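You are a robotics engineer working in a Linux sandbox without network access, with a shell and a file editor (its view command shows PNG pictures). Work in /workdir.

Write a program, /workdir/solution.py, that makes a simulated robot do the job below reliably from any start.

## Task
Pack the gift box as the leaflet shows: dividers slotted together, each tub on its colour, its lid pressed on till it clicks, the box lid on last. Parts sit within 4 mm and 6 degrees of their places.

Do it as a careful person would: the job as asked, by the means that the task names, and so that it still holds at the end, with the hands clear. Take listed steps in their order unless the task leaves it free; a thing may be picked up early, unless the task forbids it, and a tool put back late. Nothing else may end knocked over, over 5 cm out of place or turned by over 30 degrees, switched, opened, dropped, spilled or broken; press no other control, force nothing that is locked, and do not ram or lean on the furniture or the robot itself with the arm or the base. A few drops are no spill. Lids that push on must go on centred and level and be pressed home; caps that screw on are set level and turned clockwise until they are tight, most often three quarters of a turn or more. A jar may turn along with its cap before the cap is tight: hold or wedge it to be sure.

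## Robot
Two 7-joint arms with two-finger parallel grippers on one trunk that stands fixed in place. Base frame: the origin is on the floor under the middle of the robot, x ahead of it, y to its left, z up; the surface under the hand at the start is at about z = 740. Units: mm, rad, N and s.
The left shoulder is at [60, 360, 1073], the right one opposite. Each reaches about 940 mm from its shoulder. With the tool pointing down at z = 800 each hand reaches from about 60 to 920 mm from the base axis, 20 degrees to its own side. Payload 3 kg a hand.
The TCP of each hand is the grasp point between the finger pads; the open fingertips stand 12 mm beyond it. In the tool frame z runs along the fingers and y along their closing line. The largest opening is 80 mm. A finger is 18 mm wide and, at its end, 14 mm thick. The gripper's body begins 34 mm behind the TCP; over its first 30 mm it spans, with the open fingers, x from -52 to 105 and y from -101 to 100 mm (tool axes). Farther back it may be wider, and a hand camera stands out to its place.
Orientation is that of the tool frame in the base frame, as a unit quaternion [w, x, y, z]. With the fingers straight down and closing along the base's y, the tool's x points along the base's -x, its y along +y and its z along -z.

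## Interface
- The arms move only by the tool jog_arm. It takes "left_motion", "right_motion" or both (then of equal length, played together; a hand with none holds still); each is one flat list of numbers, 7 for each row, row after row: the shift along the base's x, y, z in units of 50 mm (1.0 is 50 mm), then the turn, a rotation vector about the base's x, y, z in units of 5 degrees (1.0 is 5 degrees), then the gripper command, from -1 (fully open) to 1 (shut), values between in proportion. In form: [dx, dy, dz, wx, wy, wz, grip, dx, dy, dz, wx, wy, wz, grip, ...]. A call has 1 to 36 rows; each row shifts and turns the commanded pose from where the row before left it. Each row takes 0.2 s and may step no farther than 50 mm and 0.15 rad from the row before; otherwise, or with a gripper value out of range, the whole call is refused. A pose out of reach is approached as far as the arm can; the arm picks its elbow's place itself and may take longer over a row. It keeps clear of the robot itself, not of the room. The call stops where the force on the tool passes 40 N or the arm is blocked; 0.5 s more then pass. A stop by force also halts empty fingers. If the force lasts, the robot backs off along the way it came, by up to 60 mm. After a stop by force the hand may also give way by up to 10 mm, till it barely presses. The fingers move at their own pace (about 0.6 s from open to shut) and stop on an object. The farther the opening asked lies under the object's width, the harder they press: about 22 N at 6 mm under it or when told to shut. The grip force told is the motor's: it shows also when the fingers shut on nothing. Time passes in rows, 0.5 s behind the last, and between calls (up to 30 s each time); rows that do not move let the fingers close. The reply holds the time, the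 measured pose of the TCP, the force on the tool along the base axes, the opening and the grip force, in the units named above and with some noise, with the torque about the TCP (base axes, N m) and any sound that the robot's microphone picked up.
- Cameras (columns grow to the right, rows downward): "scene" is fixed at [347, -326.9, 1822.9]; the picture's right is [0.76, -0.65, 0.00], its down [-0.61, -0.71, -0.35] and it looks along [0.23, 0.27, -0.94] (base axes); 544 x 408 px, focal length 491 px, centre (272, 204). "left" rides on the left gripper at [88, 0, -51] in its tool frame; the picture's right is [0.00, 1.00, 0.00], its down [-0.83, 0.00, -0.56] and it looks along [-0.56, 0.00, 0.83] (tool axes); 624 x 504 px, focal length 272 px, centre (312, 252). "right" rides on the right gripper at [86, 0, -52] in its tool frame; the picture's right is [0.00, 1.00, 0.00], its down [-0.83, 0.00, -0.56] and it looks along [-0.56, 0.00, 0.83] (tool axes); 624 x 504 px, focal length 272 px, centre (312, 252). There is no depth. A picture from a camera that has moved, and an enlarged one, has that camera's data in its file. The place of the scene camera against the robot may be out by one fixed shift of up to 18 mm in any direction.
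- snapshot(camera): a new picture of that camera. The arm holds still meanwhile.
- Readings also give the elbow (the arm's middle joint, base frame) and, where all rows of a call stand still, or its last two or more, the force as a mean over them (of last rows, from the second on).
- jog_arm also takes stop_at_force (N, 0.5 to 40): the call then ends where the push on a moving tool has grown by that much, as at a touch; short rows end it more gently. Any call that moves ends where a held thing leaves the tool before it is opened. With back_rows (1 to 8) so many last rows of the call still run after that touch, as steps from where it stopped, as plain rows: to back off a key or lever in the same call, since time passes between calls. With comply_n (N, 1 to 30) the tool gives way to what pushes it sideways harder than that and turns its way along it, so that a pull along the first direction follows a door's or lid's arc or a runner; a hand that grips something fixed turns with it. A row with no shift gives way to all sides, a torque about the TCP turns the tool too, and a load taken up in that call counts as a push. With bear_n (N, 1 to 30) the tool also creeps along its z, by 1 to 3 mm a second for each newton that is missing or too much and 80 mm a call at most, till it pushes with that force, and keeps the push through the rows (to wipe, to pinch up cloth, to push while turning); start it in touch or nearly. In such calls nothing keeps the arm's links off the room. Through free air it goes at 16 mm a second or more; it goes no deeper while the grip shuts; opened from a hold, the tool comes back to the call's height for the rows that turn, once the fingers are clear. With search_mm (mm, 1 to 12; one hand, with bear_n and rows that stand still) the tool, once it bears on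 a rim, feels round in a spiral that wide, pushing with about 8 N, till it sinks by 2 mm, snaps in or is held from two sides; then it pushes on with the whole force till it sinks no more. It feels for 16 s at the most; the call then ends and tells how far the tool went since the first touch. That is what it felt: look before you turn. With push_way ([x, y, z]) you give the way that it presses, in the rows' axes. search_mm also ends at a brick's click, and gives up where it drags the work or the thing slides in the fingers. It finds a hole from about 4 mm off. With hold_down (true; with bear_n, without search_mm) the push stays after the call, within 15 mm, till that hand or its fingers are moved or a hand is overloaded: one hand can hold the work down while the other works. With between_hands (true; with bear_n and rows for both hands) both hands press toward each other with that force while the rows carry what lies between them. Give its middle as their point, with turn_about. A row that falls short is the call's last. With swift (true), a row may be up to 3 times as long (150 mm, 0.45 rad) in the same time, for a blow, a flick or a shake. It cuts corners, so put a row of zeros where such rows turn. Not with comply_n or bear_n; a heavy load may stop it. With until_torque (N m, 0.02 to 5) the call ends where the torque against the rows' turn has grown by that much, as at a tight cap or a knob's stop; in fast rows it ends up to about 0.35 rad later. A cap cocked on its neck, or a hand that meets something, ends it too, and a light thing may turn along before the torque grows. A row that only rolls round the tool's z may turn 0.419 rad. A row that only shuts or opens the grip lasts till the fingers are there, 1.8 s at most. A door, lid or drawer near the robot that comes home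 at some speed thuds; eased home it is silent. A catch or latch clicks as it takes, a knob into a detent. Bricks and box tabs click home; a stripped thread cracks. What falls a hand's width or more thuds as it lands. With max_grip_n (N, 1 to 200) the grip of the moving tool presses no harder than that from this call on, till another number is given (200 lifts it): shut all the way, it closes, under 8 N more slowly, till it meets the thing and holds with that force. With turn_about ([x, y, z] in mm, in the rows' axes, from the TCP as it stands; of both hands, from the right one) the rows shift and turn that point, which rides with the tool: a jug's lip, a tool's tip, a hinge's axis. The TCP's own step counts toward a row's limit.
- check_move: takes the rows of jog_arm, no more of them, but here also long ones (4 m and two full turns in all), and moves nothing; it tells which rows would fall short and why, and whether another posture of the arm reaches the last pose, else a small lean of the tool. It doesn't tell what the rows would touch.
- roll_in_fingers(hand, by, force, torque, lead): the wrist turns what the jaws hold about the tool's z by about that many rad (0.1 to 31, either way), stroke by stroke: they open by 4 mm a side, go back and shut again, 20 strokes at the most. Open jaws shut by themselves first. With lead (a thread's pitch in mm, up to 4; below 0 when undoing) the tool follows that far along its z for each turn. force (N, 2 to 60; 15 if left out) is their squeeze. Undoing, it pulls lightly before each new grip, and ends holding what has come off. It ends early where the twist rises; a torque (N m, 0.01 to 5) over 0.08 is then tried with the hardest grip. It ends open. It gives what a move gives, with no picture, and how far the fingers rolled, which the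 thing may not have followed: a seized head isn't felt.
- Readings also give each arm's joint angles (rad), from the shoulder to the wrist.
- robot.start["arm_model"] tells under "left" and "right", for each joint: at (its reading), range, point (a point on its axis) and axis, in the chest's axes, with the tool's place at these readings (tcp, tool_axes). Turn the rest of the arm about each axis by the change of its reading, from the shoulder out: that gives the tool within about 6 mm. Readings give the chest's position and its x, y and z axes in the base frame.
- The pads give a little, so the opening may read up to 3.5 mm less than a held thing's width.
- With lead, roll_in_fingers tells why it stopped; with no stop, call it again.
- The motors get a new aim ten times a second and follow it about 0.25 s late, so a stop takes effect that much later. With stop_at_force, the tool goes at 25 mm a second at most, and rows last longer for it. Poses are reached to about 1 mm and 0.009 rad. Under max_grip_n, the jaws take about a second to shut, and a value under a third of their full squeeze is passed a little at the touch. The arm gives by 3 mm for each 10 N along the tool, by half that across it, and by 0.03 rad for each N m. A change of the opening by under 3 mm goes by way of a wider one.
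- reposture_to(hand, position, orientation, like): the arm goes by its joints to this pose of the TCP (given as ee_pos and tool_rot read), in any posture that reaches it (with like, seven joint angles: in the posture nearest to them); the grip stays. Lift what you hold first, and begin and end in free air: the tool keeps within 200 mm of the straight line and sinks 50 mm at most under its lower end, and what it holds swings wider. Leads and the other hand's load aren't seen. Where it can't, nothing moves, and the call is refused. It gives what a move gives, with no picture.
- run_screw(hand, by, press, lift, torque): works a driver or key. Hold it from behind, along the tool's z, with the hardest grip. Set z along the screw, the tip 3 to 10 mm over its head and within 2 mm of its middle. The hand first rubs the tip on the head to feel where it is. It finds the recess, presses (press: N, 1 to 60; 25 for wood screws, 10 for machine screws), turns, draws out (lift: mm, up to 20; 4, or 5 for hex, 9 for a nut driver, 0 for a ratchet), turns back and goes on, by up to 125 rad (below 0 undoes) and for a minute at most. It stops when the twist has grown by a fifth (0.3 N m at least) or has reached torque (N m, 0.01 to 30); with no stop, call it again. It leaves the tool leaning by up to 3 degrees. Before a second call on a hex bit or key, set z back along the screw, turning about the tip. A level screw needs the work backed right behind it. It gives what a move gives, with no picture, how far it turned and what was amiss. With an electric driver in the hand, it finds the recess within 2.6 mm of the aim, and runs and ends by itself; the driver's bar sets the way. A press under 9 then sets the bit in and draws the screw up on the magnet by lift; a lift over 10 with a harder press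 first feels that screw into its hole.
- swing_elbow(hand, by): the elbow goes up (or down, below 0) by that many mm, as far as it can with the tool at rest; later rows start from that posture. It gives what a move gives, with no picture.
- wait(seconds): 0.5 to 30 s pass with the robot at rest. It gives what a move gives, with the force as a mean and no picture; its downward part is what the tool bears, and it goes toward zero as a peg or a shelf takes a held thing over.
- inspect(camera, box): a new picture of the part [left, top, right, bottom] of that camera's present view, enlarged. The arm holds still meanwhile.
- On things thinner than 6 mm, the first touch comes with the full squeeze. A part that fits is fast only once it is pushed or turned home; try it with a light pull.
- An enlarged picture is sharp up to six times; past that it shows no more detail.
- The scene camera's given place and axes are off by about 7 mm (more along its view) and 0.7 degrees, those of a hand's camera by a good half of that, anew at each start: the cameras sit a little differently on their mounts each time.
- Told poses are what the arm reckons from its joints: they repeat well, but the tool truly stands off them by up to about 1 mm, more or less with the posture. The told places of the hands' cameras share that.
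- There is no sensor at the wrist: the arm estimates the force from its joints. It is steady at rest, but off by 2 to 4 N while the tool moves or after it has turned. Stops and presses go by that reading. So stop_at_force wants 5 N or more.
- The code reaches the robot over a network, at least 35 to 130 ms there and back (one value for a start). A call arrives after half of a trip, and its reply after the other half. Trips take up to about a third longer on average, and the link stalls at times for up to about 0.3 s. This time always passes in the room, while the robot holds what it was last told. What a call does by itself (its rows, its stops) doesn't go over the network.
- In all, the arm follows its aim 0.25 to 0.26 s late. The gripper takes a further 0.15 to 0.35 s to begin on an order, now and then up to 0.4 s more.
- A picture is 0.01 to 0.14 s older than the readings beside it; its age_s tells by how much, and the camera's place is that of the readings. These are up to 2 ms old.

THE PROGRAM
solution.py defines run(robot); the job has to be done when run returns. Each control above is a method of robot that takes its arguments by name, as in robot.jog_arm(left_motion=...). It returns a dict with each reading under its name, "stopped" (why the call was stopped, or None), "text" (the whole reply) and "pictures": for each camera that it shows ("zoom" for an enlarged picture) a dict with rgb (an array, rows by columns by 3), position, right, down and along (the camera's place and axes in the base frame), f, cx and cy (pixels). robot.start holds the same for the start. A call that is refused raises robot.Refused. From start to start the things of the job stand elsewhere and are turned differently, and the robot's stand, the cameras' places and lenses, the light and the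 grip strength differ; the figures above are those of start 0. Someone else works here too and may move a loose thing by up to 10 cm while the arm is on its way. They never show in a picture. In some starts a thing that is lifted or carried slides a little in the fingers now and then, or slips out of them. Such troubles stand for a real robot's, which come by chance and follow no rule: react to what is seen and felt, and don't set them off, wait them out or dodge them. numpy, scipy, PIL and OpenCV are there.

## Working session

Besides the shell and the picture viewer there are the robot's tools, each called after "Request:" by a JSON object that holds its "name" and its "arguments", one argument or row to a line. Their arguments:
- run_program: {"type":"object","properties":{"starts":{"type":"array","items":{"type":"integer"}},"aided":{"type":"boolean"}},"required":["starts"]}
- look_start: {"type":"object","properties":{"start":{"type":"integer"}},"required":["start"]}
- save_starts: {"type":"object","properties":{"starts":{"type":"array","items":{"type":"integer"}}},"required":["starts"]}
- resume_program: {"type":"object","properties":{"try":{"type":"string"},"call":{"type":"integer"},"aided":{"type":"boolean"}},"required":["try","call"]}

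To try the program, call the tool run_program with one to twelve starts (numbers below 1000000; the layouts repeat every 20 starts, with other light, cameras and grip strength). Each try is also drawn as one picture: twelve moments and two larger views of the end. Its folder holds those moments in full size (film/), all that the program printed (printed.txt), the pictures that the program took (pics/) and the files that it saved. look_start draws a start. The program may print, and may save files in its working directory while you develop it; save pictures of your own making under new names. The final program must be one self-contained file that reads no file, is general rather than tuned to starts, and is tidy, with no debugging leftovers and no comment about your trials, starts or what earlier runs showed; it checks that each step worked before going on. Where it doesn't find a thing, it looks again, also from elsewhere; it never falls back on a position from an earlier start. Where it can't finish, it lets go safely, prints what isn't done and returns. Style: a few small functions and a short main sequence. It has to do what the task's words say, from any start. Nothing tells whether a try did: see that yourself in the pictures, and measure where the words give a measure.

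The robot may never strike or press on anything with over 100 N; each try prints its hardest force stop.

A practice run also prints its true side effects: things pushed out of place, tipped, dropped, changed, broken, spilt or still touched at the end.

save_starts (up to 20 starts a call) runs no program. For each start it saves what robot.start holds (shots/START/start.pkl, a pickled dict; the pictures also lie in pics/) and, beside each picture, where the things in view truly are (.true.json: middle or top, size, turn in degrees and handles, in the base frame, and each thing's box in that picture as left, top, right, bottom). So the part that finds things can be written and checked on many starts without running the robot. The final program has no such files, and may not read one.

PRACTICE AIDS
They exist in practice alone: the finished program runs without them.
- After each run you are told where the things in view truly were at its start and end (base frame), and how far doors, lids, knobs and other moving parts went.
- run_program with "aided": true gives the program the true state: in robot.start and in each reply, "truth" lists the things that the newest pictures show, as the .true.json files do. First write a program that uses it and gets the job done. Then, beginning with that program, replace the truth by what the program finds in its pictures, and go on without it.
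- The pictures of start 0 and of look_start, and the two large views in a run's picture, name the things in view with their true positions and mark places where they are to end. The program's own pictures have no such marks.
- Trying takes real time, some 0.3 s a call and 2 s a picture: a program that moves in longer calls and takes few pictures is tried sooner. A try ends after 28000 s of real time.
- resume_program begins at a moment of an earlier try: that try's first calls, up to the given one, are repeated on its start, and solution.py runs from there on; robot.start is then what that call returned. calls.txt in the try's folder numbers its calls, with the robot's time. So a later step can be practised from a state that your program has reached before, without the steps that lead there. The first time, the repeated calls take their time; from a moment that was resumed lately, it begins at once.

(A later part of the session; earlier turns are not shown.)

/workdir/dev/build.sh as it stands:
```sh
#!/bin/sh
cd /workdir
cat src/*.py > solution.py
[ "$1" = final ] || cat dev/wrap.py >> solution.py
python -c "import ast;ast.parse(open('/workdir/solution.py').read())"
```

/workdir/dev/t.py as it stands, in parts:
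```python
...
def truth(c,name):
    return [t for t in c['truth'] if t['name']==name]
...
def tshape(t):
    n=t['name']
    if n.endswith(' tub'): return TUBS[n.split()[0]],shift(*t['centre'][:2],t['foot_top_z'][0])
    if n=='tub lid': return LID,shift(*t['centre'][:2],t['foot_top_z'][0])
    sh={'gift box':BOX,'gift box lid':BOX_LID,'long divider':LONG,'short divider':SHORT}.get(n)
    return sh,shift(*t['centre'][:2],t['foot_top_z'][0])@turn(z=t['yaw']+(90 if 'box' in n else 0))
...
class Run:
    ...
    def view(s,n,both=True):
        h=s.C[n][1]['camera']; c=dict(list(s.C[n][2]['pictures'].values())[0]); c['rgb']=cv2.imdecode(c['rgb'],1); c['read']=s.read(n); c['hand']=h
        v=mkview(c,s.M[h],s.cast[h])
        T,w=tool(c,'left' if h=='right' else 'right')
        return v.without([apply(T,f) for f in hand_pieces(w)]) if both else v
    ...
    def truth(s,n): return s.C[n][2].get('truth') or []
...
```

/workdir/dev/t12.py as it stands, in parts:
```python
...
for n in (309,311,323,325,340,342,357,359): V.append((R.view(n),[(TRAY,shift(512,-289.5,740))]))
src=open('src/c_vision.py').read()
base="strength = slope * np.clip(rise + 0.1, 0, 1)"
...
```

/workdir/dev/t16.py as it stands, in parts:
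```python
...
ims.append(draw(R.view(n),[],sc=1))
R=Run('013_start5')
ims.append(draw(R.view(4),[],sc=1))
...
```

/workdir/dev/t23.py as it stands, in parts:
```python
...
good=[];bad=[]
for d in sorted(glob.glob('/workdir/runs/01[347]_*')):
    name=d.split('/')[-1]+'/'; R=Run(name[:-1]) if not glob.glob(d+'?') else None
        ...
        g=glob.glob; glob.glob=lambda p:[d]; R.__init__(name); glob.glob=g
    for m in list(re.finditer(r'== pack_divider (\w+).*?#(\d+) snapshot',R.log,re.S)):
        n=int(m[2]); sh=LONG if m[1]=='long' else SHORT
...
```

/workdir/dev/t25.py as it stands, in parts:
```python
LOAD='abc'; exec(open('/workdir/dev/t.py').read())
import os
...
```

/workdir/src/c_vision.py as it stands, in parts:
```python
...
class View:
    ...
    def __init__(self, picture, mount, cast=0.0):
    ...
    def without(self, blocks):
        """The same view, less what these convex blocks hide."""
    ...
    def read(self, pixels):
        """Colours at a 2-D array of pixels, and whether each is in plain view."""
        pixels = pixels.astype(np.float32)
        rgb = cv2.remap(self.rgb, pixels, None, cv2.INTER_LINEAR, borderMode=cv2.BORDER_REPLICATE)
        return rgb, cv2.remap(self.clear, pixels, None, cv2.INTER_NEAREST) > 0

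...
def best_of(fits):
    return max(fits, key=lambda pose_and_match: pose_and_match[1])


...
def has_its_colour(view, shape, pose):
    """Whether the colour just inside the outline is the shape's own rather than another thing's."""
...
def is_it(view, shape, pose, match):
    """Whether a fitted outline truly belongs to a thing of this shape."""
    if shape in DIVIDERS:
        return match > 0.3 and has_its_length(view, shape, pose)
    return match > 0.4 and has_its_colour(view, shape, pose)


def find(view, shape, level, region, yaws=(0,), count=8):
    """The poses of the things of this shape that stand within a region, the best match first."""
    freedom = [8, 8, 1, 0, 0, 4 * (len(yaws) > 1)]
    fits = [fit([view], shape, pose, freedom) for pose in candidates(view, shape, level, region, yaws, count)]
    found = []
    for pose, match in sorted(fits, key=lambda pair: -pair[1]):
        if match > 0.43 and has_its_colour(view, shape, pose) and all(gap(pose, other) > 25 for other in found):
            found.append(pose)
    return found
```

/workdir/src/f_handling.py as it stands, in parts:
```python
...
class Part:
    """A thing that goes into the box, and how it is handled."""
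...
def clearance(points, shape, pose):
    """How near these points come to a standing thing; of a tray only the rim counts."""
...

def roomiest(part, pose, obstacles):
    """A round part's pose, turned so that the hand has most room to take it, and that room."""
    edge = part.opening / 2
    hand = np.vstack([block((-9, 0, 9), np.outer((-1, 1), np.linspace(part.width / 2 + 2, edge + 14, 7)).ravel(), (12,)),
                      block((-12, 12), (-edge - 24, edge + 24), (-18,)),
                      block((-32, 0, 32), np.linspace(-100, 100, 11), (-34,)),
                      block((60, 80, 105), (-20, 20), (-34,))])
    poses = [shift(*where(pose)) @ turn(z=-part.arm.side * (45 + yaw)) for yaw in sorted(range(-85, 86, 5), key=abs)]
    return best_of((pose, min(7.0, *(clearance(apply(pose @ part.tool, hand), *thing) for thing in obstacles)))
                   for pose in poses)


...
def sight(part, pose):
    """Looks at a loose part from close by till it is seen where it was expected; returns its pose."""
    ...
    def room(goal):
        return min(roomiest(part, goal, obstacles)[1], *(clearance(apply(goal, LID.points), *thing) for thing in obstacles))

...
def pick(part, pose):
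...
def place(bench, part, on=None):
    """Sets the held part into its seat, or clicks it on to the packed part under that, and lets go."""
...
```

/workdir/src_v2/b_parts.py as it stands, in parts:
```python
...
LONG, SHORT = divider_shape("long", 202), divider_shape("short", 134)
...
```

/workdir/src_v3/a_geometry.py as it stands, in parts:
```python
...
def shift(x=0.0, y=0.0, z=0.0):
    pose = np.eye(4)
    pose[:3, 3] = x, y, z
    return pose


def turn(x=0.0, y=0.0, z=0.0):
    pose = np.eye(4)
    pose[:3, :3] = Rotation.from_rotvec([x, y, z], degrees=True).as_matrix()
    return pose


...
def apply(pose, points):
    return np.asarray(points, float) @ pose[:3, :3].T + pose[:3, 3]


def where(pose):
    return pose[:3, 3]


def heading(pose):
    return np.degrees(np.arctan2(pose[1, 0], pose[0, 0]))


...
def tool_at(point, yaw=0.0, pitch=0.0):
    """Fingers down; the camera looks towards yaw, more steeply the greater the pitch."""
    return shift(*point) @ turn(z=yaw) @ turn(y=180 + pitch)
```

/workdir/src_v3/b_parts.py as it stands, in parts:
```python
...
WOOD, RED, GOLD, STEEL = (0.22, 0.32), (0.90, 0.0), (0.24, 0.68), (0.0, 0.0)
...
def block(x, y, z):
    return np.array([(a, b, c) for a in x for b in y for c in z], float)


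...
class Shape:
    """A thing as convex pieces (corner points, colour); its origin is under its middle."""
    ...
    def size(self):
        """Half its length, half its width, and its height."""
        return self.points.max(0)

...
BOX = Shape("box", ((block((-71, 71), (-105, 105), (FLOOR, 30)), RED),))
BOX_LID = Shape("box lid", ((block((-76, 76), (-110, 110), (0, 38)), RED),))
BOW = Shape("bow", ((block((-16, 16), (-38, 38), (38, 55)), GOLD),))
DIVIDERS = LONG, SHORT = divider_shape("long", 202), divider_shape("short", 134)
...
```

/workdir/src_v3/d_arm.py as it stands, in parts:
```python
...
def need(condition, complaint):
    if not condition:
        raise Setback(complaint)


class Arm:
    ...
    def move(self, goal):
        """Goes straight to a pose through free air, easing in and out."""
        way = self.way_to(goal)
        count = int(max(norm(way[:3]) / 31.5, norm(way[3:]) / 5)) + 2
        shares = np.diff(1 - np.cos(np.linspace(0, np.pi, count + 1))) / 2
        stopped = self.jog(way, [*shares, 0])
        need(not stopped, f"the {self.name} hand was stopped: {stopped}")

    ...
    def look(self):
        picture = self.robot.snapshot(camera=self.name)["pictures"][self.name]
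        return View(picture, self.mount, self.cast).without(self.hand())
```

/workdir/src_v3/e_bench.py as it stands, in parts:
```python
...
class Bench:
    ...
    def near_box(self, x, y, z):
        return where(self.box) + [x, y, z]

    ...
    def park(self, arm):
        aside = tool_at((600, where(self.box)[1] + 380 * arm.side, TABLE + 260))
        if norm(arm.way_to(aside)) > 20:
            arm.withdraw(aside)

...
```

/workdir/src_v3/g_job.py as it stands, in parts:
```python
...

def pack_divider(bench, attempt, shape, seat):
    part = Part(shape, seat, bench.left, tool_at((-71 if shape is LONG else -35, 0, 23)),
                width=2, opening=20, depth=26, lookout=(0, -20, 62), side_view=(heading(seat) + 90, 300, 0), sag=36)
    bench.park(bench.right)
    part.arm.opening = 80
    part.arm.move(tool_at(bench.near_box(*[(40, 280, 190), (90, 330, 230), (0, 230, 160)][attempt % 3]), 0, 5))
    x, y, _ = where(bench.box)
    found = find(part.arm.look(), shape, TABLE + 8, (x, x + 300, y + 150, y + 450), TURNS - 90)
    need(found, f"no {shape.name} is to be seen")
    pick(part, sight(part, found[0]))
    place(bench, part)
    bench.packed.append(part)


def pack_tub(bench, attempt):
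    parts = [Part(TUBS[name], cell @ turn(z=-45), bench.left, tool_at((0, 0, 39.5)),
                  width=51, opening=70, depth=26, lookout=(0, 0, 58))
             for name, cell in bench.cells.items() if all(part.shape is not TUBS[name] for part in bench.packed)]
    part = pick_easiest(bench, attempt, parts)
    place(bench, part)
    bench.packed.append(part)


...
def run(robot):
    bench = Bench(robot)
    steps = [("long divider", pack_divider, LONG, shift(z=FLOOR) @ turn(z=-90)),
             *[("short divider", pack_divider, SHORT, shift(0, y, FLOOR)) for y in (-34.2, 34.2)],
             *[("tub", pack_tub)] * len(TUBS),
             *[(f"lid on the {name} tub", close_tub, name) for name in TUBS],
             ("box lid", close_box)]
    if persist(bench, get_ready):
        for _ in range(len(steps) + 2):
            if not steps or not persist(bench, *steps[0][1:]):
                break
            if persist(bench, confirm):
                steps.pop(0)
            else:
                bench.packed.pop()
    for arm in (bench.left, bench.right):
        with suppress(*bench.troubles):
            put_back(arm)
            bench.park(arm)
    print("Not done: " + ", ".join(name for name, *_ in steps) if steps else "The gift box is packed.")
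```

```bash
cd /workdir; python - <<'EOF'
def sub(f,a,b):
    s=open('src/'+f).read(); assert s.count(a)==1,(f,a,s.count(a)); open('src/'+f,'w').write(s.replace(a,b))
sub('b_parts.py','''BOX_LID = Shape("box lid", ((block((-76, 76), (-110, 110), (0, 38)), RED),))
''','''BOX_LID = Shape("box lid", ((block((-75.4, 75.4), (-109.3, 109.3), (0, 37.5)), RED),
                            (block((-75.4, 75.4), (-7, 7), (37.5,)), GOLD)))
''')
sub('c_vision.py','''        if match > 0.43 and has_its_colour(view, shape, pose) and all(gap(pose, other) > 25 for other in found):''',
'''        if is_it(view, shape, pose, match) and all(gap(pose, other) > min(shape.size[1], 17) + 8 for other in found):''')
sub('c_vision.py','''    return match > 0.4 and has_its_colour''','''    return match > 0.43 and has_its_colour''')
sub('f_handling.py','''def roomiest(part, pose, obstacles):
    """A round part's pose, turned so that the hand has most room to take it, and that room."""
    edge''','''def room_for(part, pose, obstacles):
    """The room that the hand has when it takes the part at this pose; more than 7 mm is as good as 7."""
    edge''')
sub('f_handling.py','''    poses = [shift(*where(pose)) @ turn(z=-part.arm.side * (45 + yaw)) for yaw in sorted(range(-85, 86, 5), key=abs)]
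    return best_of((pose, min(7.0, *(clearance(apply(pose @ part.tool, hand), *thing) for thing in obstacles)))
                   for pose in poses)
''','''    return min([7.0, *(clearance(apply(pose @ part.tool, hand), *thing) for thing in obstacles)])


def roomiest(part, pose, obstacles):
    """A round part's pose, turned so that the hand has most room to take it, and that room."""
    poses = [shift(*where(pose)) @ turn(z=-part.arm.side * (45 + yaw)) for yaw in sorted(range(-85, 86, 5), key=abs)]
    return best_of((pose, room_for(part, pose, obstacles)) for pose in poses)
''')
s=open('src/g_job.py').read()
a=s.index('def pack_divider'); b=s.index('def pack_tub')
s=s[:a]+'''def dividers_in_rack(bench, attempt):
    """The loose dividers, as (shape, pose)."""
    bench.park(bench.right)
    bench.left.opening = 80
    bench.left.move(tool_at(bench.near_box(*[(40, 280, 190), (90, 330, 230), (0, 230, 160)][attempt % 3]), 0, 5))
    view, (x, y, _) = bench.left.look(), where(bench.box)
    return [(shape, pose) for shape in DIVIDERS
            for pose in find(view, shape, TABLE + 8, (x, x + 300, y + 150, y + 450), TURNS - 90, 12)]


def pack_divider(bench, attempt, shape, seat):
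    """Dividers are held left of their middle, which keeps the hand away from the leaflet."""
    parts = [Part(shape, seat, bench.left, tool_at((from_end - shape.size[0], 0, 23)), width=2, opening=opening,
                  depth=26, lookout=(0, -20, 62), side_view=(heading(seat) + 90, 300, 0), sag=36)
             for opening in (20, 10) for from_end in (31, 12)]
    things = dividers_in_rack(bench, attempt)
    choices = [(pose, room_for(part, pose, [thing for thing in things if gap(thing[1], pose) > 8]), part)
               for part, (kind, pose) in product(parts, things) if kind is shape]
    need(choices, f"no {shape.name} is to be seen")
    pose, _, part = best_of(choices)
    pick(part, sight(part, pose))
    place(bench, part)
    bench.packed.append(part)


'''+s[b:]
open('src/g_job.py','w').write(s)
EOF
cat > dev/t26.py <<'EOF'
LOAD='abcdefg'; exec(open('/workdir/dev/t.py').read())
n_ok=0
for d in sorted(glob.glob('/workdir/runs/01[347]_*')):
    name=d.split('/')[-1]; R=Run.__new__(Run); g=glob.glob; glob.glob=lambda p:[d]; R.__init__(name); glob.glob=g
    for m in list(re.finditer(r'== pack_divider (\w+).*?#(\d+) snapshot',R.log,re.S))+([{1:'long',2:38}] if name=='013_start5' else []):
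        n=int(m[2]); shape=LONG if m[1]=='long' else SHORT
        while R.C[n][0]!='snapshot': n+=1
        v=R.view(n); T=[(t['name'],tshape(t)[1]) for t in R.truth(n) if 'divider' in t['name'] and t['centre'][1]>150]
        x,y,_=[t for t in R.truth(0) if t['name']=='gift box'][0]['centre']
        things=[(s,p) for s in DIVIDERS for p in find(v,s,748,(x,x+300,y+150,y+450),TURNS-90,12)]
        errs=[(s.name[0],round(min([gap(p,q) for nm,q in T if nm==s.name],default=99),1)) for s,p in things]
        parts=[Part(shape,None,None,tool_at((fe-shape.size[0],0,23)),2,op,26,(0,)) for op in (20,10) for fe in (31,12)]
        ch=[(p,room_for(part,p,[t for t in things if gap(t[1],p)>8]),part) for part,(k,p) in product(parts,things) if k is shape]
        b=best_of(ch) if ch else None
        if len(things)!=len(T) or max(e for _,e in errs)>5 or b[2] is not parts[0] : print(name,n,shape.name,len(T),errs,b and (round(b[1],1),parts.index(b[2])))
        else: n_ok+=1
print(n_ok)
EOF
python dev/t26.py
```

```text
013_start0 20 long divider 3 [('l', np.float64(1.5)), ('l', np.float64(10.6)), ('s', np.float64(0.7)), ('s', np.float64(0.4)), ('s', np.float64(9.9)), ('s', np.float64(12.0))] (np.float64(1.4), 1)
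013_start0 41 short divider 2 [('s', np.float64(0.9)), ('s', np.float64(0.9)), ('s', np.float64(9.6)), ('s', np.float64(11.9)), ('s', np.float64(13.3))] (np.float64(2.0), 1)
013_start1 20 long divider 3 [('l', np.float64(2.7)), ('s', np.float64(0.4)), ('s', np.float64(0.6)), ('s', np.float64(11.5))] (7.0, 1)
013_start1 194 short divider 1 [('s', np.float64(0.8)), ('s', np.float64(11.7))] (np.float64(1.8), 0)
013_start4 20 long divider 3 [('l', np.float64(1.0)), ('l', np.float64(12.4)), ('s', np.float64(0.9)), ('s', np.float64(0.3)), ('s', np.float64(12.8))] (np.float64(-0.9), 0)
013_start4 81 short divider 2 [('s', np.float64(0.3)), ('s', np.float64(0.5)), ('s', np.float64(10.4))] (7.0, 0)
013_start5 26 long divider 3 [('l', np.float64(2.5)), ('s', np.float64(0.8)), ('s', np.float64(1.3))] (7.0, 1)
013_start5 39 long divider 3 [('l', np.float64(0.8)), ('s', np.float64(0.4)), ('s', np.float64(0.9)), ('s', np.float64(12.0)), ('s', np.float64(10.6)), ('s', np.float64(11.7))] (np.float64(0.7), 3)
013_start6 20 long divider 3 [('l', np.float64(3.0)), ('s', np.float64(0.3)), ('s', np.float64(0.3)), ('s', np.float64(11.7))] (7.0, 2)
013_start6 59 short divider 2 [('s', np.float64(0.4)), ('s', np.float64(0.3)), ('s', np.float64(10.2)), ('s', np.float64(11.2))] (np.float64(2.0), 1)
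013_start7 20 long divider 3 [('l', np.float64(1.5)), ('l', np.float64(11.0)), ('s', np.float64(1.7)), ('s', np.float64(1.5)), ('s', np.float64(11.5))] (np.float64(1.4), 0)
013_start7 41 short divider 2 [('s', np.float64(2.5)), ('s', np.float64(2.7)), ('s', np.float64(13.1))] (7.0, 0)
013_start8 20 long divider 3 [('l', np.float64(2.7)), ('l', np.float64(11.6)), ('s', np.float64(0.5)), ('s', np.float64(0.9))] (np.float64(1.9), 1)
013_start9 20 long divider 3 [('l', np.float64(1.7)), ('l', np.float64(7.8)), ('s', np.float64(0.3)), ('s', np.float64(0.3)), ('s', np.float64(10.0))] (np.float64(1.9), 0)
014_start10 20 long divider 3 [('l', np.float64(2.3)), ('l', np.float64(9.9)), ('s', np.float64(1.5)), ('s', np.float64(1.6))] (np.float64(1.3), 0)
014_start10 49 short divider 2 [('s', np.float64(1.9)), ('s', np.float64(1.6)), ('s', np.float64(9.4))] (7.0, 2)
014_start10 70 short divider 1 [('s', np.float64(2.5)), ('s', np.float64(13.4))] (np.float64(1.6), 0)
014_start11 20 long divider 3 [('l', np.float64(1.0)), ('s', np.float64(1.8)), ('s', np.float64(1.7)), ('s', np.float64(11.8))] (7.0, 0)
014_start11 41 short divider 2 [('s', np.float64(1.1)), ('s', np.float64(1.1)), ('s', np.float64(11.5))] (7.0, 0)
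014_start11 62 short divider 1 [('s', np.float64(1.0)), ('s', np.float64(11.6))] (np.float64(1.8), 0)
014_start12 20 long divider 3 [('l', np.float64(2.3)), ('s', np.float64(0.8)), ('s', np.float64(2.0)), ('s', np.float64(11.9)), ('s', np.float64(13.0))] (7.0, 0)
014_start12 41 short divider 2 [('s', np.float64(2.5)), ('s', np.float64(2.5)), ('s', np.float64(12.2)), ('s', np.float64(10.9))] (np.float64(1.9), 1)
014_start12 62 short divider 1 [('s', np.float64(3.3)), ('s', np.float64(12.7))] (np.float64(1.9), 1)
014_start13 20 long divider 3 [('l', np.float64(1.9)), ('s', np.float64(0.0)), ('s', np.float64(0.3)), ('s', np.float64(10.4)), ('s', np.float64(11.9))] (7.0, 1)
014_start13 42 short divider 2 [('s', np.float64(0.3)), ('s', np.float64(0.4)), ('s', np.float64(12.6))] (7.0, 0)
014_start14 20 long divider 3 [('l', np.float64(1.4)), ('l', np.float64(10.8)), ('s', np.float64(0.3)), ('s', np.float64(0.5)), ('s', np.float64(10.9))] (np.float64(1.7), 1)
014_start15 20 long divider 3 [('l', np.float64(1.5)), ('s', np.float64(0.3)), ('s', np.float64(0.5)), ('s', np.float64(10.4)), ('s', np.float64(9.7))] (7.0, 1)
014_start15 41 short divider 2 [('s', np.float64(0.4)), ('s', np.float64(0.2)), ('s', np.float64(11.3))] (7.0, 0)
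014_start16 20 long divider 3 [('l', np.float64(2.0)), ('s', np.float64(1.0)), ('s', np.float64(1.8)), ('s', np.float64(11.8)), ('s', np.float64(10.8))] (7.0, 1)
014_start16 41 short divider 2 [('s', np.float64(1.1)), ('s', np.float64(0.9)), ('s', np.float64(9.7))] (7.0, 0)
014_start17 20 long divider 3 [('l', np.float64(2.3)), ('s', np.float64(0.2)), ('s', np.float64(0.3)), ('s', np.float64(9.8)), ('s', np.float64(11.0))] (7.0, 1)
014_start17 48 short divider 2 [('s', np.float64(0.7)), ('s', np.float64(0.4)), ('s', np.float64(10.6)), ('s', np.float64(12.6)), ('s', np.float64(9.6))] (np.float64(1.9), 1)
014_start18 20 long divider 3 [('l', np.float64(2.5)), ('l', np.float64(10.4)), ('s', np.float64(0.2)), ('s', np.float64(0.5)), ('s', np.float64(10.0))] (np.float64(1.7), 1)
014_start18 41 short divider 2 [('s', np.float64(0.1)), ('s', np.float64(0.5)), ('s', np.float64(10.4)), ('s', np.float64(9.7))] (np.float64(1.9), 1)
014_start18 62 short divider 1 [('s', np.float64(0.4)), ('s', np.float64(12.3))] (np.float64(1.8), 1)
014_start19 20 long divider 3 [('l', np.float64(1.8)), ('s', np.float64(0.8)), ('s', np.float64(0.9)), ('s', np.float64(9.4))] (7.0, 1)
017_start10 22 long divider 3 [('l', np.float64(2.9)), ('l', np.float64(12.4)), ('s', np.float64(1.4)), ('s', np.float64(1.2)), ('s', np.float64(9.8))] (np.float64(1.6), 1)
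017_start10 44 short divider 2 [('s', np.float64(1.6)), ('s', np.float64(1.4)), ('s', np.float64(9.9))] (7.0, 0)
017_start12 22 long divider 3 [('l', np.float64(2.3)), ('s', np.float64(1.7)), ('s', np.float64(0.8)), ('s', np.float64(10.5))] (7.0, 2)
017_start12 44 short divider 2 [('s', np.float64(1.9)), ('s', np.float64(1.6)), ('s', np.float64(10.7))] (7.0, 0)
017_start16 22 long divider 3 [('l', np.float64(2.0)), ('l', np.float64(12.4)), ('s', np.float64(1.0)), ('s', np.float64(0.9))] (np.float64(1.7), 0)
017_start16 44 short divider 2 [('s', np.float64(0.9)), ('s', np.float64(1.3)), ('s', np.float64(11.5))] (7.0, 0)
017_start16 66 short divider 1 [('s', np.float64(1.0)), ('s', np.float64(11.1))] (np.float64(1.5), 0)
017_start18 22 long divider 3 [('l', np.float64(2.4)), ('s', np.float64(0.3)), ('s', np.float64(0.9)), ('s', np.float64(12.4))] (7.0, 1)
017_start18 51 short divider 2 [('s', np.float64(0.3)), ('s', np.float64(0.6)), ('s', np.float64(12.0)), ('s', np.float64(12.5)), ('s', np.float64(11.1))] (np.float64(1.9), 1)
017_start20 22 long divider 3 [('l', np.float64(2.6)), ('l', np.float64(10.9)), ('s', np.float64(1.4)), ('s', np.float64(0.9))] (np.float64(1.4), 1)
017_start20 44 short divider 2 [('s', np.float64(1.6)), ('s', np.float64(1.1)), ('s', np.float64(11.2))] (7.0, 0)
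017_start20 66 short divider 1 [('s', np.float64(1.2)), ('s', np.float64(8.6))] (np.float64(1.8), 0)
017_start21 22 long divider 3 [('l', np.float64(1.3)), ('l', np.float64(11.3)), ('s', np.float64(1.4)), ('s', np.float64(1.1))] (np.float64(1.4), 1)
017_start22 22 long divider 3 [('l', np.float64(3.1)), ('l', np.float64(10.7)), ('s', np.float64(0.9)), ('s', np.float64(1.0)), ('s', np.float64(11.0)), ('s', np.float64(12.9))] (np.float64(1.6), 1)
017_start22 45 short divider 2 [('l', np.float64(1.9)), ('l', np.float64(10.2)), ('s', np.float64(1.2)), ('s', np.float64(11.8))] (np.float64(1.7), 1)
017_start23 94 short divider 1 [('l', np.float64(1.8)), ('l', np.float64(13.8))] None
017_start24 21 long divider 3 [('l', np.float64(3.0)), ('s', np.float64(0.7)), ('s', np.float64(0.6)), ('s', np.float64(9.4)), ('s', np.float64(11.5)), ('s', np.float64(9.2))] (7.0, 1)
017_start24 43 short divider 2 [('s', np.float64(0.6)), ('s', np.float64(0.7)), ('s', np.float64(10.4)), ('s', np.float64(9.4)), ('s', np.float64(11.0))] (np.float64(2.0), 0)
017_start24 65 short divider 1 [('s', np.float64(0.5)), ('s', np.float64(11.4)), ('s', np.float64(11.6))] (np.float64(1.9), 0)
017_start25 22 long divider 3 [('l', np.float64(1.7)), ('s', np.float64(0.3)), ('s', np.float64(1.0)), ('s', np.float64(10.8))] (7.0, 1)
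017_start25 44 short divider 2 [('s', np.float64(0.1)), ('s', np.float64(1.1)), ('s', np.float64(10.8)), ('s', np.float64(10.3))] (7.0, 0)
017_start25 66 short divider 1 [('s', np.float64(1.0)), ('s', np.float64(12.3))] (np.float64(1.8), 1)
017_start26 21 long divider 3 [('l', np.float64(2.7)), ('s', np.float64(0.6)), ('s', np.float64(0.3)), ('s', np.float64(10.1))] (7.0, 1)
017_start26 66 short divider 1 [('s', np.float64(1.1)), ('s', np.float64(8.7)), ('s', np.float64(11.0))] (np.float64(1.7), 1)
017_start27 67 short divider 1 [('s', np.float64(1.7)), ('s', np.float64(10.6))] (np.float64(1.8), 0)
27
```

```bash
cd /workdir; python - <<'EOF'
def sub(f,a,b):
    s=open('src/'+f).read(); assert s.count(a)==1,(f,a,s.count(a)); open('src/'+f,'w').write(s.replace(a,b))
sub('c_vision.py','''> min(shape.size[1], 17) + 8 for other in found):''','''> apart for other in found):''')
sub('c_vision.py','''    found = []
    for pose, match in sorted(''','''    found, apart = [], 16 if shape in DIVIDERS else 25
    for pose, match in sorted(''')
sub('f_handling.py','''def room_for(part, pose, obstacles):
    """The room that the hand has when it takes the part at this pose; more than 7 mm is as good as 7."""''','''def room_for(part, pose, obstacles, enough):
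    """The room that the hand has when it takes the part at this pose; more than enough does not count."""''')
sub('f_handling.py','''min([7.0, *(''','''min([enough, *(''')
sub('f_handling.py','''room_for(part, pose, obstacles)) for''','''room_for(part, pose, obstacles, 7)) for''')
sub('g_job.py','''[thing for thing in things if gap(thing[1], pose) > 8]), part)''','''[thing for thing in things if thing[1] is not pose], 3), part)''')
s=open('dev/t26.py').read().replace("[t for t in things if gap(t[1],p)>8])","[t for t in things if t[1] is not p],3)").replace("round(min([gap(p,q) for nm,q in T if nm==s.name],default=99),1)","int(min([gap(p,q) for nm,q in T if nm==s.name],default=99))").replace("round(b[1],1)","float(round(b[1],1))")
open('dev/t26.py','w').write(s)
EOF
python dev/t26.py
```

```text
013_start5 39 long divider 3 [('l', 0), ('s', 0), ('s', 0)] (0.7, 3)Traceback (most recent call last):
  File "/workdir/dev/t26.py", line 15, in <module>
    if len(things)!=len(T) or max(e for _,e in errs)>5 or b[2] is not parts[0] : print(name,n,shape.name,len(T),errs,b and (float(round(b[1],1)),parts.index(b[2])))
                                                          ~^^^
TypeError: 'NoneType' object is not subscriptable
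```

```bash
cd /workdir; cat > dev/t27.py <<'EOF'
LOAD='abcdefg'; exec(open('/workdir/dev/t.py').read())
out=[]
for d in sorted(glob.glob('/workdir/runs/01[347]_*')):
    name=d.split('/')[-1]; R=Run.__new__(Run); g=glob.glob; glob.glob=lambda p:[d]; R.__init__(name); glob.glob=g
    for m in list(re.finditer(r'== close_(?:box|tub pistachio).*?#(\d+) snapshot',R.log,re.S)):
        n=int(m[1]); v=R.view(n); T=[tshape(t)[1] for t in R.truth(0) if t['name']=='gift box lid']
        x,y,_=[t for t in R.truth(0) if t['name']=='gift box'][0]['centre']
        v=v.without([apply(shift(x,y,740), block((-71, 71), (-105, 105), (0, 52)))])
        f=find(v,BOX_LID,740,(x-300,x+380,y-750,y+100),TURNS,3)
        if not f or not T: print(name,n,'none',len(T)); continue
        out.append((gap(f[0],T[0]),fit([v],BOX_LID,f[0],[1,1,1,0,0,1],2)[1],len(f)))
        if out[-1][0]>6: print(name,n,out[-1])
out=np.array(out); print(len(out),np.percentile(out,[0,10,50,90,100],axis=0))
EOF
python dev/t27.py
```

```text
46 [[0.17 0.69 1.  ]
 [0.52 0.71 1.  ]
 [1.21 0.78 1.  ]
 [1.83 0.85 1.  ]
 [4.11 0.86 2.  ]]
```

```bash
cd /workdir; sh dev/build.sh
```

```text
(no output)
```

Request:
{"name": "run_program", "arguments": {
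  "starts": [28,29,30,31,32,33,34,35,36,37,38,39],
  "aided": false
}}

```text
start 28: the program ran to its end; ended at 728 s after 389 calls; force stops 0; side effects: none; picture: runs/021_start28/film.png
truly, at the start (base frame, mm): gift box middle [631.0, -27.0, 755.0], turned -89.0 degrees; long divider middle [767.0, 250.0, 761.0], turned -90.0 degrees; short divider middle [733.0, 250.0, 761.0], turned -90.0 degrees; short divider middle [699.0, 250.0, 761.0], turned -90.0 degrees; cashew tub middle [501.0, 282.0, 765.0], turned 38.0 degrees; almond tub middle [547.0, 168.0, 765.0], turned 26.0 degrees; pistachio tub middle [611.0, 411.0, 761.0], turned -104.0 degrees; raisin tub middle [490.0, 16.0, 761.0], turned 147.0 degrees; date tub middle [607.0, 268.0, 765.0], turned -94.0 degrees; walnut tub middle [507.0, 413.0, 761.0], turned -3.0 degrees; gift box lid middle [793.0, -332.0, 767.0], turned -71.0 degrees; tub lid middle [603.0, -197.0, 750.0], turned -53.0 degrees; tub lid middle [603.0, -290.0, 750.0], turned 90.0 degrees; tub lid middle [603.0, -366.0, 750.0], turned 90.0 degrees; tub lid middle [523.0, -214.0, 750.0], turned 90.0 degrees; tub lid middle [523.0, -290.0, 750.0], turned 90.0 degrees
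truly, at the end (base frame, mm): gift box middle [631.0, -28.0, 755.0], turned -89.0 degrees; long divider middle [631.0, -28.0, 757.0], turned -89.0 degrees; short divider middle [632.0, -63.0, 757.0], turned 1.0 degrees; short divider middle [631.0, 5.0, 757.0], turned 1.0 degrees; cashew tub middle [664.0, 41.0, 765.0], turned 38.0 degrees; almond tub middle [666.0, -26.0, 765.0], turned 25.0 degrees; pistachio tub middle [667.0, -93.0, 765.0], turned -103.0 degrees; raisin tub middle [597.0, 38.0, 765.0], turned 148.0 degrees; date tub middle [598.0, -28.0, 765.0], turned -92.0 degrees; walnut tub middle [601.0, -99.0, 765.0], turned -2.0 degrees; gift box lid middle [718.0, -166.0, 792.0], turned -82.0 degrees; tub lid middle [597.0, 38.0, 784.0], turned -66.0 degrees; tub lid middle [598.0, -28.0, 784.0], turned 91.0 degrees; tub lid middle [664.0, 41.0, 784.0], turned 91.0 degrees; tub lid middle [601.0, -99.0, 784.0], turned 101.0 degrees; tub lid middle [666.0, -26.0, 784.0], turned -55.0 degrees
Setback: the fingers met something beside the almond tub
Setback: the right hand was stopped: stopped in row 12 (right hand): the held thing left the tool; the commanded pose is now the measured one
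Setback: the box lid is not to be seen
Setback: the box lid is not to be seen
Setback: the box lid is not to be seen
Setback: the box lid is not to be seen
Setback: the box lid is not to be seen
Not done: box lid

start 29: the program ran to its end; ended at 649 s after 356 calls; force stops 0; side effects: none; picture: runs/021_start29/film.png
truly, at the start (base frame, mm): gift box middle [660.0, -22.0, 755.0], turned -85.0 degrees; long divider middle [817.0, 250.0, 761.0], turned -90.0 degrees; short divider middle [783.0, 250.0, 761.0], turned -90.0 degrees; short divider middle [749.0, 250.0, 761.0], turned -90.0 degrees; cashew tub middle [573.0, 250.0, 765.0], turned -90.0 degrees; almond tub middle [653.0, 174.0, 765.0], turned -70.0 degrees; pistachio tub middle [594.0, 321.0, 765.0], turned -14.0 degrees; raisin tub middle [573.0, 174.0, 765.0], turned -30.0 degrees; date tub middle [532.0, 8.0, 761.0], turned -17.0 degrees; walnut tub middle [692.0, 410.0, 761.0], turned -160.0 degrees; gift box lid middle [815.0, -289.0, 767.0], turned -90.0 degrees; tub lid middle [653.0, -214.0, 750.0], turned 93.0 degrees; tub lid middle [657.0, -290.0, 750.0], turned 93.0 degrees; tub lid middle [662.0, -366.0, 750.0], turned 93.0 degrees; tub lid middle [573.0, -219.0, 750.0], turned 93.0 degrees; tub lid middle [577.0, -295.0, 750.0], turned 93.0 degrees
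truly, at the end (base frame, mm): gift box middle [660.0, -23.0, 755.0], turned -85.0 degrees; gift box lid middle [659.0, -22.0, 783.0], turned -85.0 degrees; tub tray middle [613.0, 250.0, 746.0], turned -90.0 degrees; lid tray middle [617.0, -293.0, 746.0], turned -87.0 degrees; card holder middle [783.0, 250.0, 748.0], turned -90.0 degrees
The gift box is packed.

start 30: the program ran to its end; ended at 649 s after 360 calls; force stops 0; side effects: none; picture: runs/021_start30/film.png
truly, at the start (base frame, mm): gift box middle [619.0, -21.0, 755.0], turned -89.0 degrees; long divider middle [767.0, 250.0, 761.0], turned -90.0 degrees; short divider middle [733.0, 250.0, 761.0], turned -90.0 degrees; short divider middle [699.0, 250.0, 761.0], turned -90.0 degrees; cashew tub middle [497.0, 254.0, 765.0], turned -106.0 degrees; almond tub middle [493.0, 416.0, 761.0], turned 10.0 degrees; pistachio tub middle [585.0, 320.0, 765.0], turned -49.0 degrees; raisin tub middle [507.0, 168.0, 765.0], turned -29.0 degrees; date tub middle [481.0, 31.0, 761.0], turned -166.0 degrees; walnut tub middle [676.0, 483.0, 761.0], turned -94.0 degrees; gift box lid middle [786.0, -340.0, 767.0], turned -90.0 degrees; tub lid middle [603.0, -214.0, 750.0], turned 90.0 degrees; tub lid middle [603.0, -290.0, 750.0], turned 90.0 degrees; tub lid middle [603.0, -366.0, 750.0], turned 90.0 degrees; tub lid middle [523.0, -214.0, 750.0], turned 90.0 degrees; tub lid middle [523.0, -290.0, 750.0], turned 90.0 degrees
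truly, at the end (base frame, mm): gift box middle [620.0, -21.0, 755.0], turned -89.0 degrees; gift box lid middle [620.0, -21.0, 783.0], turned -89.0 degrees; lid tray middle [563.0, -290.0, 746.0], turned -90.0 degrees; tub tray middle [546.0, 244.0, 746.0], turned -89.0 degrees; card holder middle [733.0, 250.0, 748.0], turned -90.0 degrees
Setback: the walnut tub is not where it was
The gift box is packed.

start 31: the program ran to its end; ended at 644 s after 353 calls; force stops 0; side effects: none; picture: runs/021_start31/film.png
truly, at the start (base frame, mm): gift box middle [566.0, -87.0, 755.0], turned -88.0 degrees; long divider middle [720.0, 229.0, 761.0], turned -93.0 degrees; short divider middle [686.0, 231.0, 761.0], turned -93.0 degrees; short divider middle [652.0, 233.0, 761.0], turned -93.0 degrees; cashew tub middle [436.0, 16.0, 761.0], turned -113.0 degrees; almond tub middle [553.0, 124.0, 765.0], turned -70.0 degrees; pistachio tub middle [552.0, 362.0, 761.0], turned 137.0 degrees; raisin tub middle [473.0, 124.0, 765.0], turned -30.0 degrees; date tub middle [483.0, 226.0, 765.0], turned 60.0 degrees; walnut tub middle [426.0, 363.0, 761.0], turned -156.0 degrees; gift box lid middle [723.0, -358.0, 767.0], turned -82.0 degrees; tub lid middle [553.0, -264.0, 750.0], turned 90.0 degrees; tub lid middle [553.0, -340.0, 750.0], turned 90.0 degrees; tub lid middle [553.0, -416.0, 750.0], turned 90.0 degrees; tub lid middle [473.0, -264.0, 750.0], turned 90.0 degrees; tub lid middle [473.0, -340.0, 750.0], turned 90.0 degrees
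truly, at the end (base frame, mm): gift box middle [565.0, -87.0, 755.0], turned -88.0 degrees; gift box lid middle [565.0, -87.0, 783.0], turned -88.0 degrees; card holder middle [685.0, 231.0, 748.0], turned -93.0 degrees; tub tray middle [513.0, 200.0, 746.0], turned -90.0 degrees; lid tray middle [513.0, -340.0, 746.0], turned -90.0 degrees
The gift box is packed.

start 32: the program ran to its end; ended at 669 s after 360 calls; force stops 0; side effects: none; picture: runs/021_start32/film.png
truly, at the start (base frame, mm): gift box middle [528.0, -20.0, 755.0], turned -90.0 degrees; long divider middle [659.0, 286.0, 761.0], turned -91.0 degrees; short divider middle [625.0, 287.0, 761.0], turned -91.0 degrees; short divider middle [591.0, 287.0, 761.0], turned -91.0 degrees; cashew tub middle [399.0, 233.0, 765.0], turned -87.0 degrees; almond tub middle [388.0, 54.0, 761.0], turned -63.0 degrees; pistachio tub middle [486.0, 319.0, 765.0], turned 67.0 degrees; raisin tub middle [385.0, -41.0, 761.0], turned -162.0 degrees; date tub middle [479.0, 238.0, 765.0], turned -7.0 degrees; walnut tub middle [530.0, 487.0, 761.0], turned 140.0 degrees; gift box lid middle [685.0, -305.0, 767.0], turned -78.0 degrees; tub lid middle [512.0, -210.0, 750.0], turned 90.0 degrees; tub lid middle [512.0, -286.0, 750.0], turned 90.0 degrees; tub lid middle [509.0, -379.0, 750.0], turned 77.0 degrees; tub lid middle [432.0, -210.0, 750.0], turned 90.0 degrees; tub lid middle [432.0, -286.0, 750.0], turned 90.0 degrees
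truly, at the end (base frame, mm): gift box middle [529.0, -20.0, 755.0], turned -90.0 degrees; gift box lid middle [529.0, -20.0, 783.0], turned -90.0 degrees; card holder middle [626.0, 287.0, 748.0], turned -92.0 degrees; lid tray middle [472.0, -286.0, 746.0], turned -90.0 degrees; tub tray middle [439.0, 236.0, 746.0], turned -87.0 degrees; gift box leaflet middle [799.0, 60.0, 873.0], turned -90.0 degrees
The gift box is packed.

start 33: the program ran to its end; ended at 667 s after 374 calls; force stops 0; side effects: none; picture: runs/021_start33/film.png
truly, at the start (base frame, mm): gift box middle [578.0, -70.0, 755.0], turned -90.0 degrees; long divider middle [717.0, 200.0, 761.0], turned -90.0 degrees; short divider middle [683.0, 200.0, 761.0], turned -90.0 degrees; short divider middle [649.0, 200.0, 761.0], turned -90.0 degrees; cashew tub middle [490.0, 194.0, 765.0], turned -90.0 degrees; almond tub middle [437.0, -149.0, 761.0], turned 53.0 degrees; pistachio tub middle [574.0, 223.0, 765.0], turned 26.0 degrees; raisin tub middle [491.0, 118.0, 765.0], turned -30.0 degrees; date tub middle [458.0, -8.0, 761.0], turned 87.0 degrees; walnut tub middle [490.0, 368.0, 761.0], turned 116.0 degrees; gift box lid middle [708.0, -367.0, 767.0], turned -92.0 degrees; tub lid middle [555.0, -261.0, 750.0], turned 92.0 degrees; tub lid middle [557.0, -337.0, 750.0], turned 92.0 degrees; tub lid middle [560.0, -413.0, 750.0], turned 92.0 degrees; tub lid middle [475.0, -264.0, 750.0], turned 92.0 degrees; tub lid middle [477.0, -340.0, 750.0], turned 92.0 degrees
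truly, at the end (base frame, mm): gift box middle [579.0, -71.0, 755.0], turned -90.0 degrees; gift box lid middle [580.0, -70.0, 783.0], turned -90.0 degrees; card holder middle [683.0, 200.0, 748.0], turned -90.0 degrees; tub tray middle [530.0, 195.0, 746.0], turned -90.0 degrees; lid tray middle [517.0, -338.0, 746.0], turned -88.0 degrees
Setback: the almond tub is not where it was
The gift box is packed.

start 34: the program ran to its end; ended at 654 s after 350 calls; force stops 0; side effects: none; picture: runs/021_start34/film.png
truly, at the start (base frame, mm): gift box middle [528.0, -20.0, 755.0], turned -90.0 degrees; long divider middle [667.0, 250.0, 761.0], turned -90.0 degrees; short divider middle [633.0, 250.0, 761.0], turned -90.0 degrees; short divider middle [599.0, 250.0, 761.0], turned -90.0 degrees; cashew tub middle [474.0, 216.0, 765.0], turned -160.0 degrees; almond tub middle [439.0, 324.0, 765.0], turned 8.0 degrees; pistachio tub middle [563.0, 409.0, 761.0], turned -28.0 degrees; raisin tub middle [389.0, 81.0, 761.0], turned 39.0 degrees; date tub middle [388.0, -65.0, 761.0], turned -123.0 degrees; walnut tub middle [471.0, 409.0, 761.0], turned 97.0 degrees; gift box lid middle [665.0, -316.0, 767.0], turned -89.0 degrees; tub lid middle [512.0, -211.0, 750.0], turned 90.0 degrees; tub lid middle [512.0, -287.0, 750.0], turned 90.0 degrees; tub lid middle [513.0, -363.0, 750.0], turned 90.0 degrees; tub lid middle [432.0, -211.0, 750.0], turned 90.0 degrees; tub lid middle [432.0, -287.0, 750.0], turned 90.0 degrees
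truly, at the end (base frame, mm): gift box middle [528.0, -20.0, 755.0], turned -90.0 degrees; gift box lid middle [528.0, -21.0, 783.0], turned -90.0 degrees; card holder middle [633.0, 250.0, 748.0], turned -90.0 degrees; lid tray middle [472.0, -287.0, 746.0], turned -90.0 degrees; tub tray middle [450.0, 250.0, 746.0], turned -90.0 degrees
The gift box is packed.

start 35: the program ran to its end; ended at 646 s after 357 calls; force stops 0; side effects: none; picture: runs/021_start35/film.png
truly, at the start (base frame, mm): gift box middle [528.0, -70.0, 755.0], turned -90.0 degrees; long divider middle [660.0, 213.0, 761.0], turned -83.0 degrees; short divider middle [627.0, 209.0, 761.0], turned -83.0 degrees; short divider middle [593.0, 205.0, 761.0], turned -83.0 degrees; cashew tub middle [407.0, 285.0, 765.0], turned -96.0 degrees; almond tub middle [391.0, -89.0, 761.0], turned 74.0 degrees; pistachio tub middle [514.0, 397.0, 761.0], turned -79.0 degrees; raisin tub middle [422.0, 204.0, 765.0], turned 169.0 degrees; date tub middle [398.0, -3.0, 761.0], turned 3.0 degrees; walnut tub middle [494.0, 253.0, 765.0], turned -96.0 degrees; gift box lid middle [650.0, -357.0, 767.0], turned -87.0 degrees; tub lid middle [503.0, -264.0, 750.0], turned 90.0 degrees; tub lid middle [503.0, -340.0, 750.0], turned 90.0 degrees; tub lid middle [503.0, -416.0, 750.0], turned 90.0 degrees; tub lid middle [423.0, -264.0, 750.0], turned 90.0 degrees; tub lid middle [423.0, -340.0, 750.0], turned 90.0 degrees
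truly, at the end (base frame, mm): gift box middle [526.0, -70.0, 755.0], turned -90.0 degrees; gift box lid middle [525.0, -72.0, 783.0], turned -90.0 degrees; card holder middle [627.0, 209.0, 748.0], turned -83.0 degrees; lid tray middle [463.0, -340.0, 746.0], turned -90.0 degrees; tub tray middle [460.0, 200.0, 746.0], turned -91.0 degrees
The gift box is packed.

start 36: the program ran to its end; ended at 775 s after 424 calls; force stops 0; side effects: none; picture: runs/021_start36/film.png
truly, at the start (base frame, mm): gift box middle [511.0, -88.0, 755.0], turned -85.0 degrees; long divider middle [657.0, 207.0, 761.0], turned -86.0 degrees; short divider middle [623.0, 205.0, 761.0], turned -86.0 degrees; short divider middle [589.0, 203.0, 761.0], turned -86.0 degrees; cashew tub middle [370.0, -42.0, 761.0], turned -141.0 degrees; almond tub middle [488.0, 363.0, 761.0], turned -84.0 degrees; pistachio tub middle [493.0, 265.0, 765.0], turned -51.0 degrees; raisin tub middle [392.0, 122.0, 765.0], turned 175.0 degrees; date tub middle [483.0, 117.0, 765.0], turned -44.0 degrees; walnut tub middle [413.0, 267.0, 765.0], turned 9.0 degrees; gift box lid middle [658.0, -340.0, 767.0], turned -90.0 degrees; tub lid middle [503.0, -264.0, 750.0], turned 90.0 degrees; tub lid middle [503.0, -340.0, 750.0], turned 90.0 degrees; tub lid middle [503.0, -416.0, 750.0], turned 90.0 degrees; tub lid middle [423.0, -264.0, 750.0], turned 90.0 degrees; tub lid middle [423.0, -340.0, 750.0], turned 90.0 degrees
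truly, at the end (base frame, mm): gift box middle [516.0, -90.0, 755.0], turned -85.0 degrees; gift box lid middle [518.0, -91.0, 783.0], turned -85.0 degrees; card holder middle [625.0, 205.0, 748.0], turned -87.0 degrees; tub tray middle [451.0, 190.0, 746.0], turned -92.0 degrees; lid tray middle [463.0, -340.0, 746.0], turned -90.0 degrees; gift box leaflet middle [883.0, -166.0, 873.0], turned -82.0 degrees
Setback: the short divider does not go into its place
The gift box is packed.

start 37: the program ran to its end; ended at 342 s after 177 calls; force stops 0; side effects: none; picture: runs/021_start37/film.png
truly, at the start (base frame, mm): gift box middle [564.0, -13.0, 755.0], turned -85.0 degrees; long divider middle [709.0, 261.0, 761.0], turned -88.0 degrees; short divider middle [675.0, 260.0, 761.0], turned -88.0 degrees; short divider middle [641.0, 259.0, 761.0], turned -88.0 degrees; cashew tub middle [467.0, 218.0, 765.0], turned 82.0 degrees; almond tub middle [563.0, 195.0, 765.0], turned 87.0 degrees; pistachio tub middle [561.0, 266.0, 765.0], turned -1.0 degrees; raisin tub middle [422.0, 51.0, 761.0], turned 8.0 degrees; date tub middle [508.0, 414.0, 761.0], turned 77.0 degrees; walnut tub middle [475.0, 304.0, 765.0], turned 124.0 degrees; gift box lid middle [721.0, -328.0, 767.0], turned -95.0 degrees; tub lid middle [566.0, -211.0, 750.0], turned 89.0 degrees; tub lid middle [565.0, -287.0, 750.0], turned 89.0 degrees; tub lid middle [563.0, -363.0, 750.0], turned 89.0 degrees; tub lid middle [486.0, -209.0, 750.0], turned 89.0 degrees; tub lid middle [485.0, -285.0, 750.0], turned 89.0 degrees
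truly, at the end (base frame, mm): gift box middle [565.0, -14.0, 755.0], turned -86.0 degrees; long divider middle [565.0, -14.0, 757.0], turned -85.0 degrees; short divider middle [562.0, 20.0, 757.0], turned 4.0 degrees; short divider middle [568.0, -48.0, 757.0], turned 4.0 degrees; cashew tub middle [467.0, 218.0, 765.0], turned 82.0 degrees; almond tub middle [563.0, 195.0, 765.0], turned 87.0 degrees; pistachio tub middle [605.0, -79.0, 765.0], turned 3.0 degrees; raisin tub middle [422.0, 51.0, 761.0], turned 8.0 degrees; date tub middle [508.0, 414.0, 761.0], turned 77.0 degrees; walnut tub middle [526.0, 144.0, 771.0], turned -62.0 degrees; gift box lid middle [721.0, -328.0, 767.0], turned -95.0 degrees; tub lid middle [566.0, -211.0, 750.0], turned 89.0 degrees; tub lid middle [565.0, -287.0, 750.0], turned 89.0 degrees; tub lid middle [563.0, -363.0, 750.0], turned 89.0 degrees; tub lid middle [486.0, -209.0, 750.0], turned 89.0 degrees; tub lid middle [485.0, -285.0, 750.0], turned 89.0 degrees
Setback: the left hand was stopped: stopped in row 11 (left hand): the held thing left the tool; the commanded pose is now the measured one
Setback: the fingers met something beside the almond tub
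Setback: the fingers met something beside the almond tub
Setback: the fingers met something beside the almond tub
Setback: the fingers met something beside the almond tub
Setback: the fingers met something beside the almond tub
Not done: tub, tub, tub, tub, tub, lid on the pistachio tub, lid on the walnut tub, lid on the almond tub, lid on the date tub, lid on the cashew tub, lid on the raisin tub, box lid

start 38: the program ran to its end; ended at 649 s after 357 calls; force stops 0; side effects: none; picture: runs/021_start38/film.png
truly, at the start (base frame, mm): gift box middle [628.0, -70.0, 755.0], turned -90.0 degrees; long divider middle [768.0, 207.0, 761.0], turned -85.0 degrees; short divider middle [734.0, 204.0, 761.0], turned -85.0 degrees; short divider middle [700.0, 201.0, 761.0], turned -85.0 degrees; cashew tub middle [495.0, 220.0, 765.0], turned 128.0 degrees; almond tub middle [489.0, -25.0, 761.0], turned -127.0 degrees; pistachio tub middle [598.0, 201.0, 765.0], turned -44.0 degrees; raisin tub middle [514.0, 110.0, 765.0], turned -27.0 degrees; date tub middle [587.0, 361.0, 761.0], turned -59.0 degrees; walnut tub middle [499.0, 358.0, 761.0], turned -162.0 degrees; gift box lid middle [763.0, -385.0, 767.0], turned -84.0 degrees; tub lid middle [603.0, -264.0, 750.0], turned 90.0 degrees; tub lid middle [603.0, -340.0, 750.0], turned 90.0 degrees; tub lid middle [603.0, -416.0, 750.0], turned 90.0 degrees; tub lid middle [523.0, -264.0, 750.0], turned 90.0 degrees; tub lid middle [530.0, -351.0, 750.0], turned -74.0 degrees
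truly, at the end (base frame, mm): gift box middle [628.0, -70.0, 755.0], turned -90.0 degrees; gift box lid middle [629.0, -72.0, 783.0], turned -90.0 degrees; lid tray middle [563.0, -340.0, 746.0], turned -90.0 degrees; tub tray middle [549.0, 188.0, 746.0], turned -87.0 degrees; card holder middle [734.0, 204.0, 748.0], turned -85.0 degrees
Setback: no raisin tub is to be seen
Setback: no raisin tub is to be seen
The gift box is packed.

start 39: the program ran to its end; ended at 644 s after 355 calls; force stops 0; side effects: none; picture: runs/021_start39/film.png
truly, at the start (base frame, mm): gift box middle [605.0, 38.0, 755.0], turned -95.0 degrees; long divider middle [763.0, 335.0, 761.0], turned -85.0 degrees; short divider middle [729.0, 332.0, 761.0], turned -85.0 degrees; short divider middle [695.0, 329.0, 761.0], turned -85.0 degrees; cashew tub middle [446.0, 160.0, 761.0], turned 35.0 degrees; almond tub middle [579.0, 210.0, 765.0], turned 122.0 degrees; pistachio tub middle [624.0, 451.0, 761.0], turned -101.0 degrees; raisin tub middle [461.0, 48.0, 761.0], turned -175.0 degrees; date tub middle [621.0, 307.0, 765.0], turned 157.0 degrees; walnut tub middle [503.0, 465.0, 761.0], turned 70.0 degrees; gift box lid middle [764.0, -257.0, 767.0], turned -80.0 degrees; tub lid middle [603.0, -164.0, 750.0], turned 90.0 degrees; tub lid middle [603.0, -240.0, 750.0], turned 90.0 degrees; tub lid middle [603.0, -316.0, 750.0], turned 90.0 degrees; tub lid middle [523.0, -164.0, 750.0], turned 90.0 degrees; tub lid middle [523.0, -240.0, 750.0], turned 90.0 degrees
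truly, at the end (base frame, mm): gift box middle [606.0, 37.0, 755.0], turned -95.0 degrees; gift box lid middle [606.0, 37.0, 783.0], turned -95.0 degrees; lid tray middle [563.0, -240.0, 746.0], turned -90.0 degrees; tub tray middle [563.0, 300.0, 746.0], turned -90.0 degrees; card holder middle [729.0, 332.0, 748.0], turned -85.0 degrees
The gift box is packed.
```

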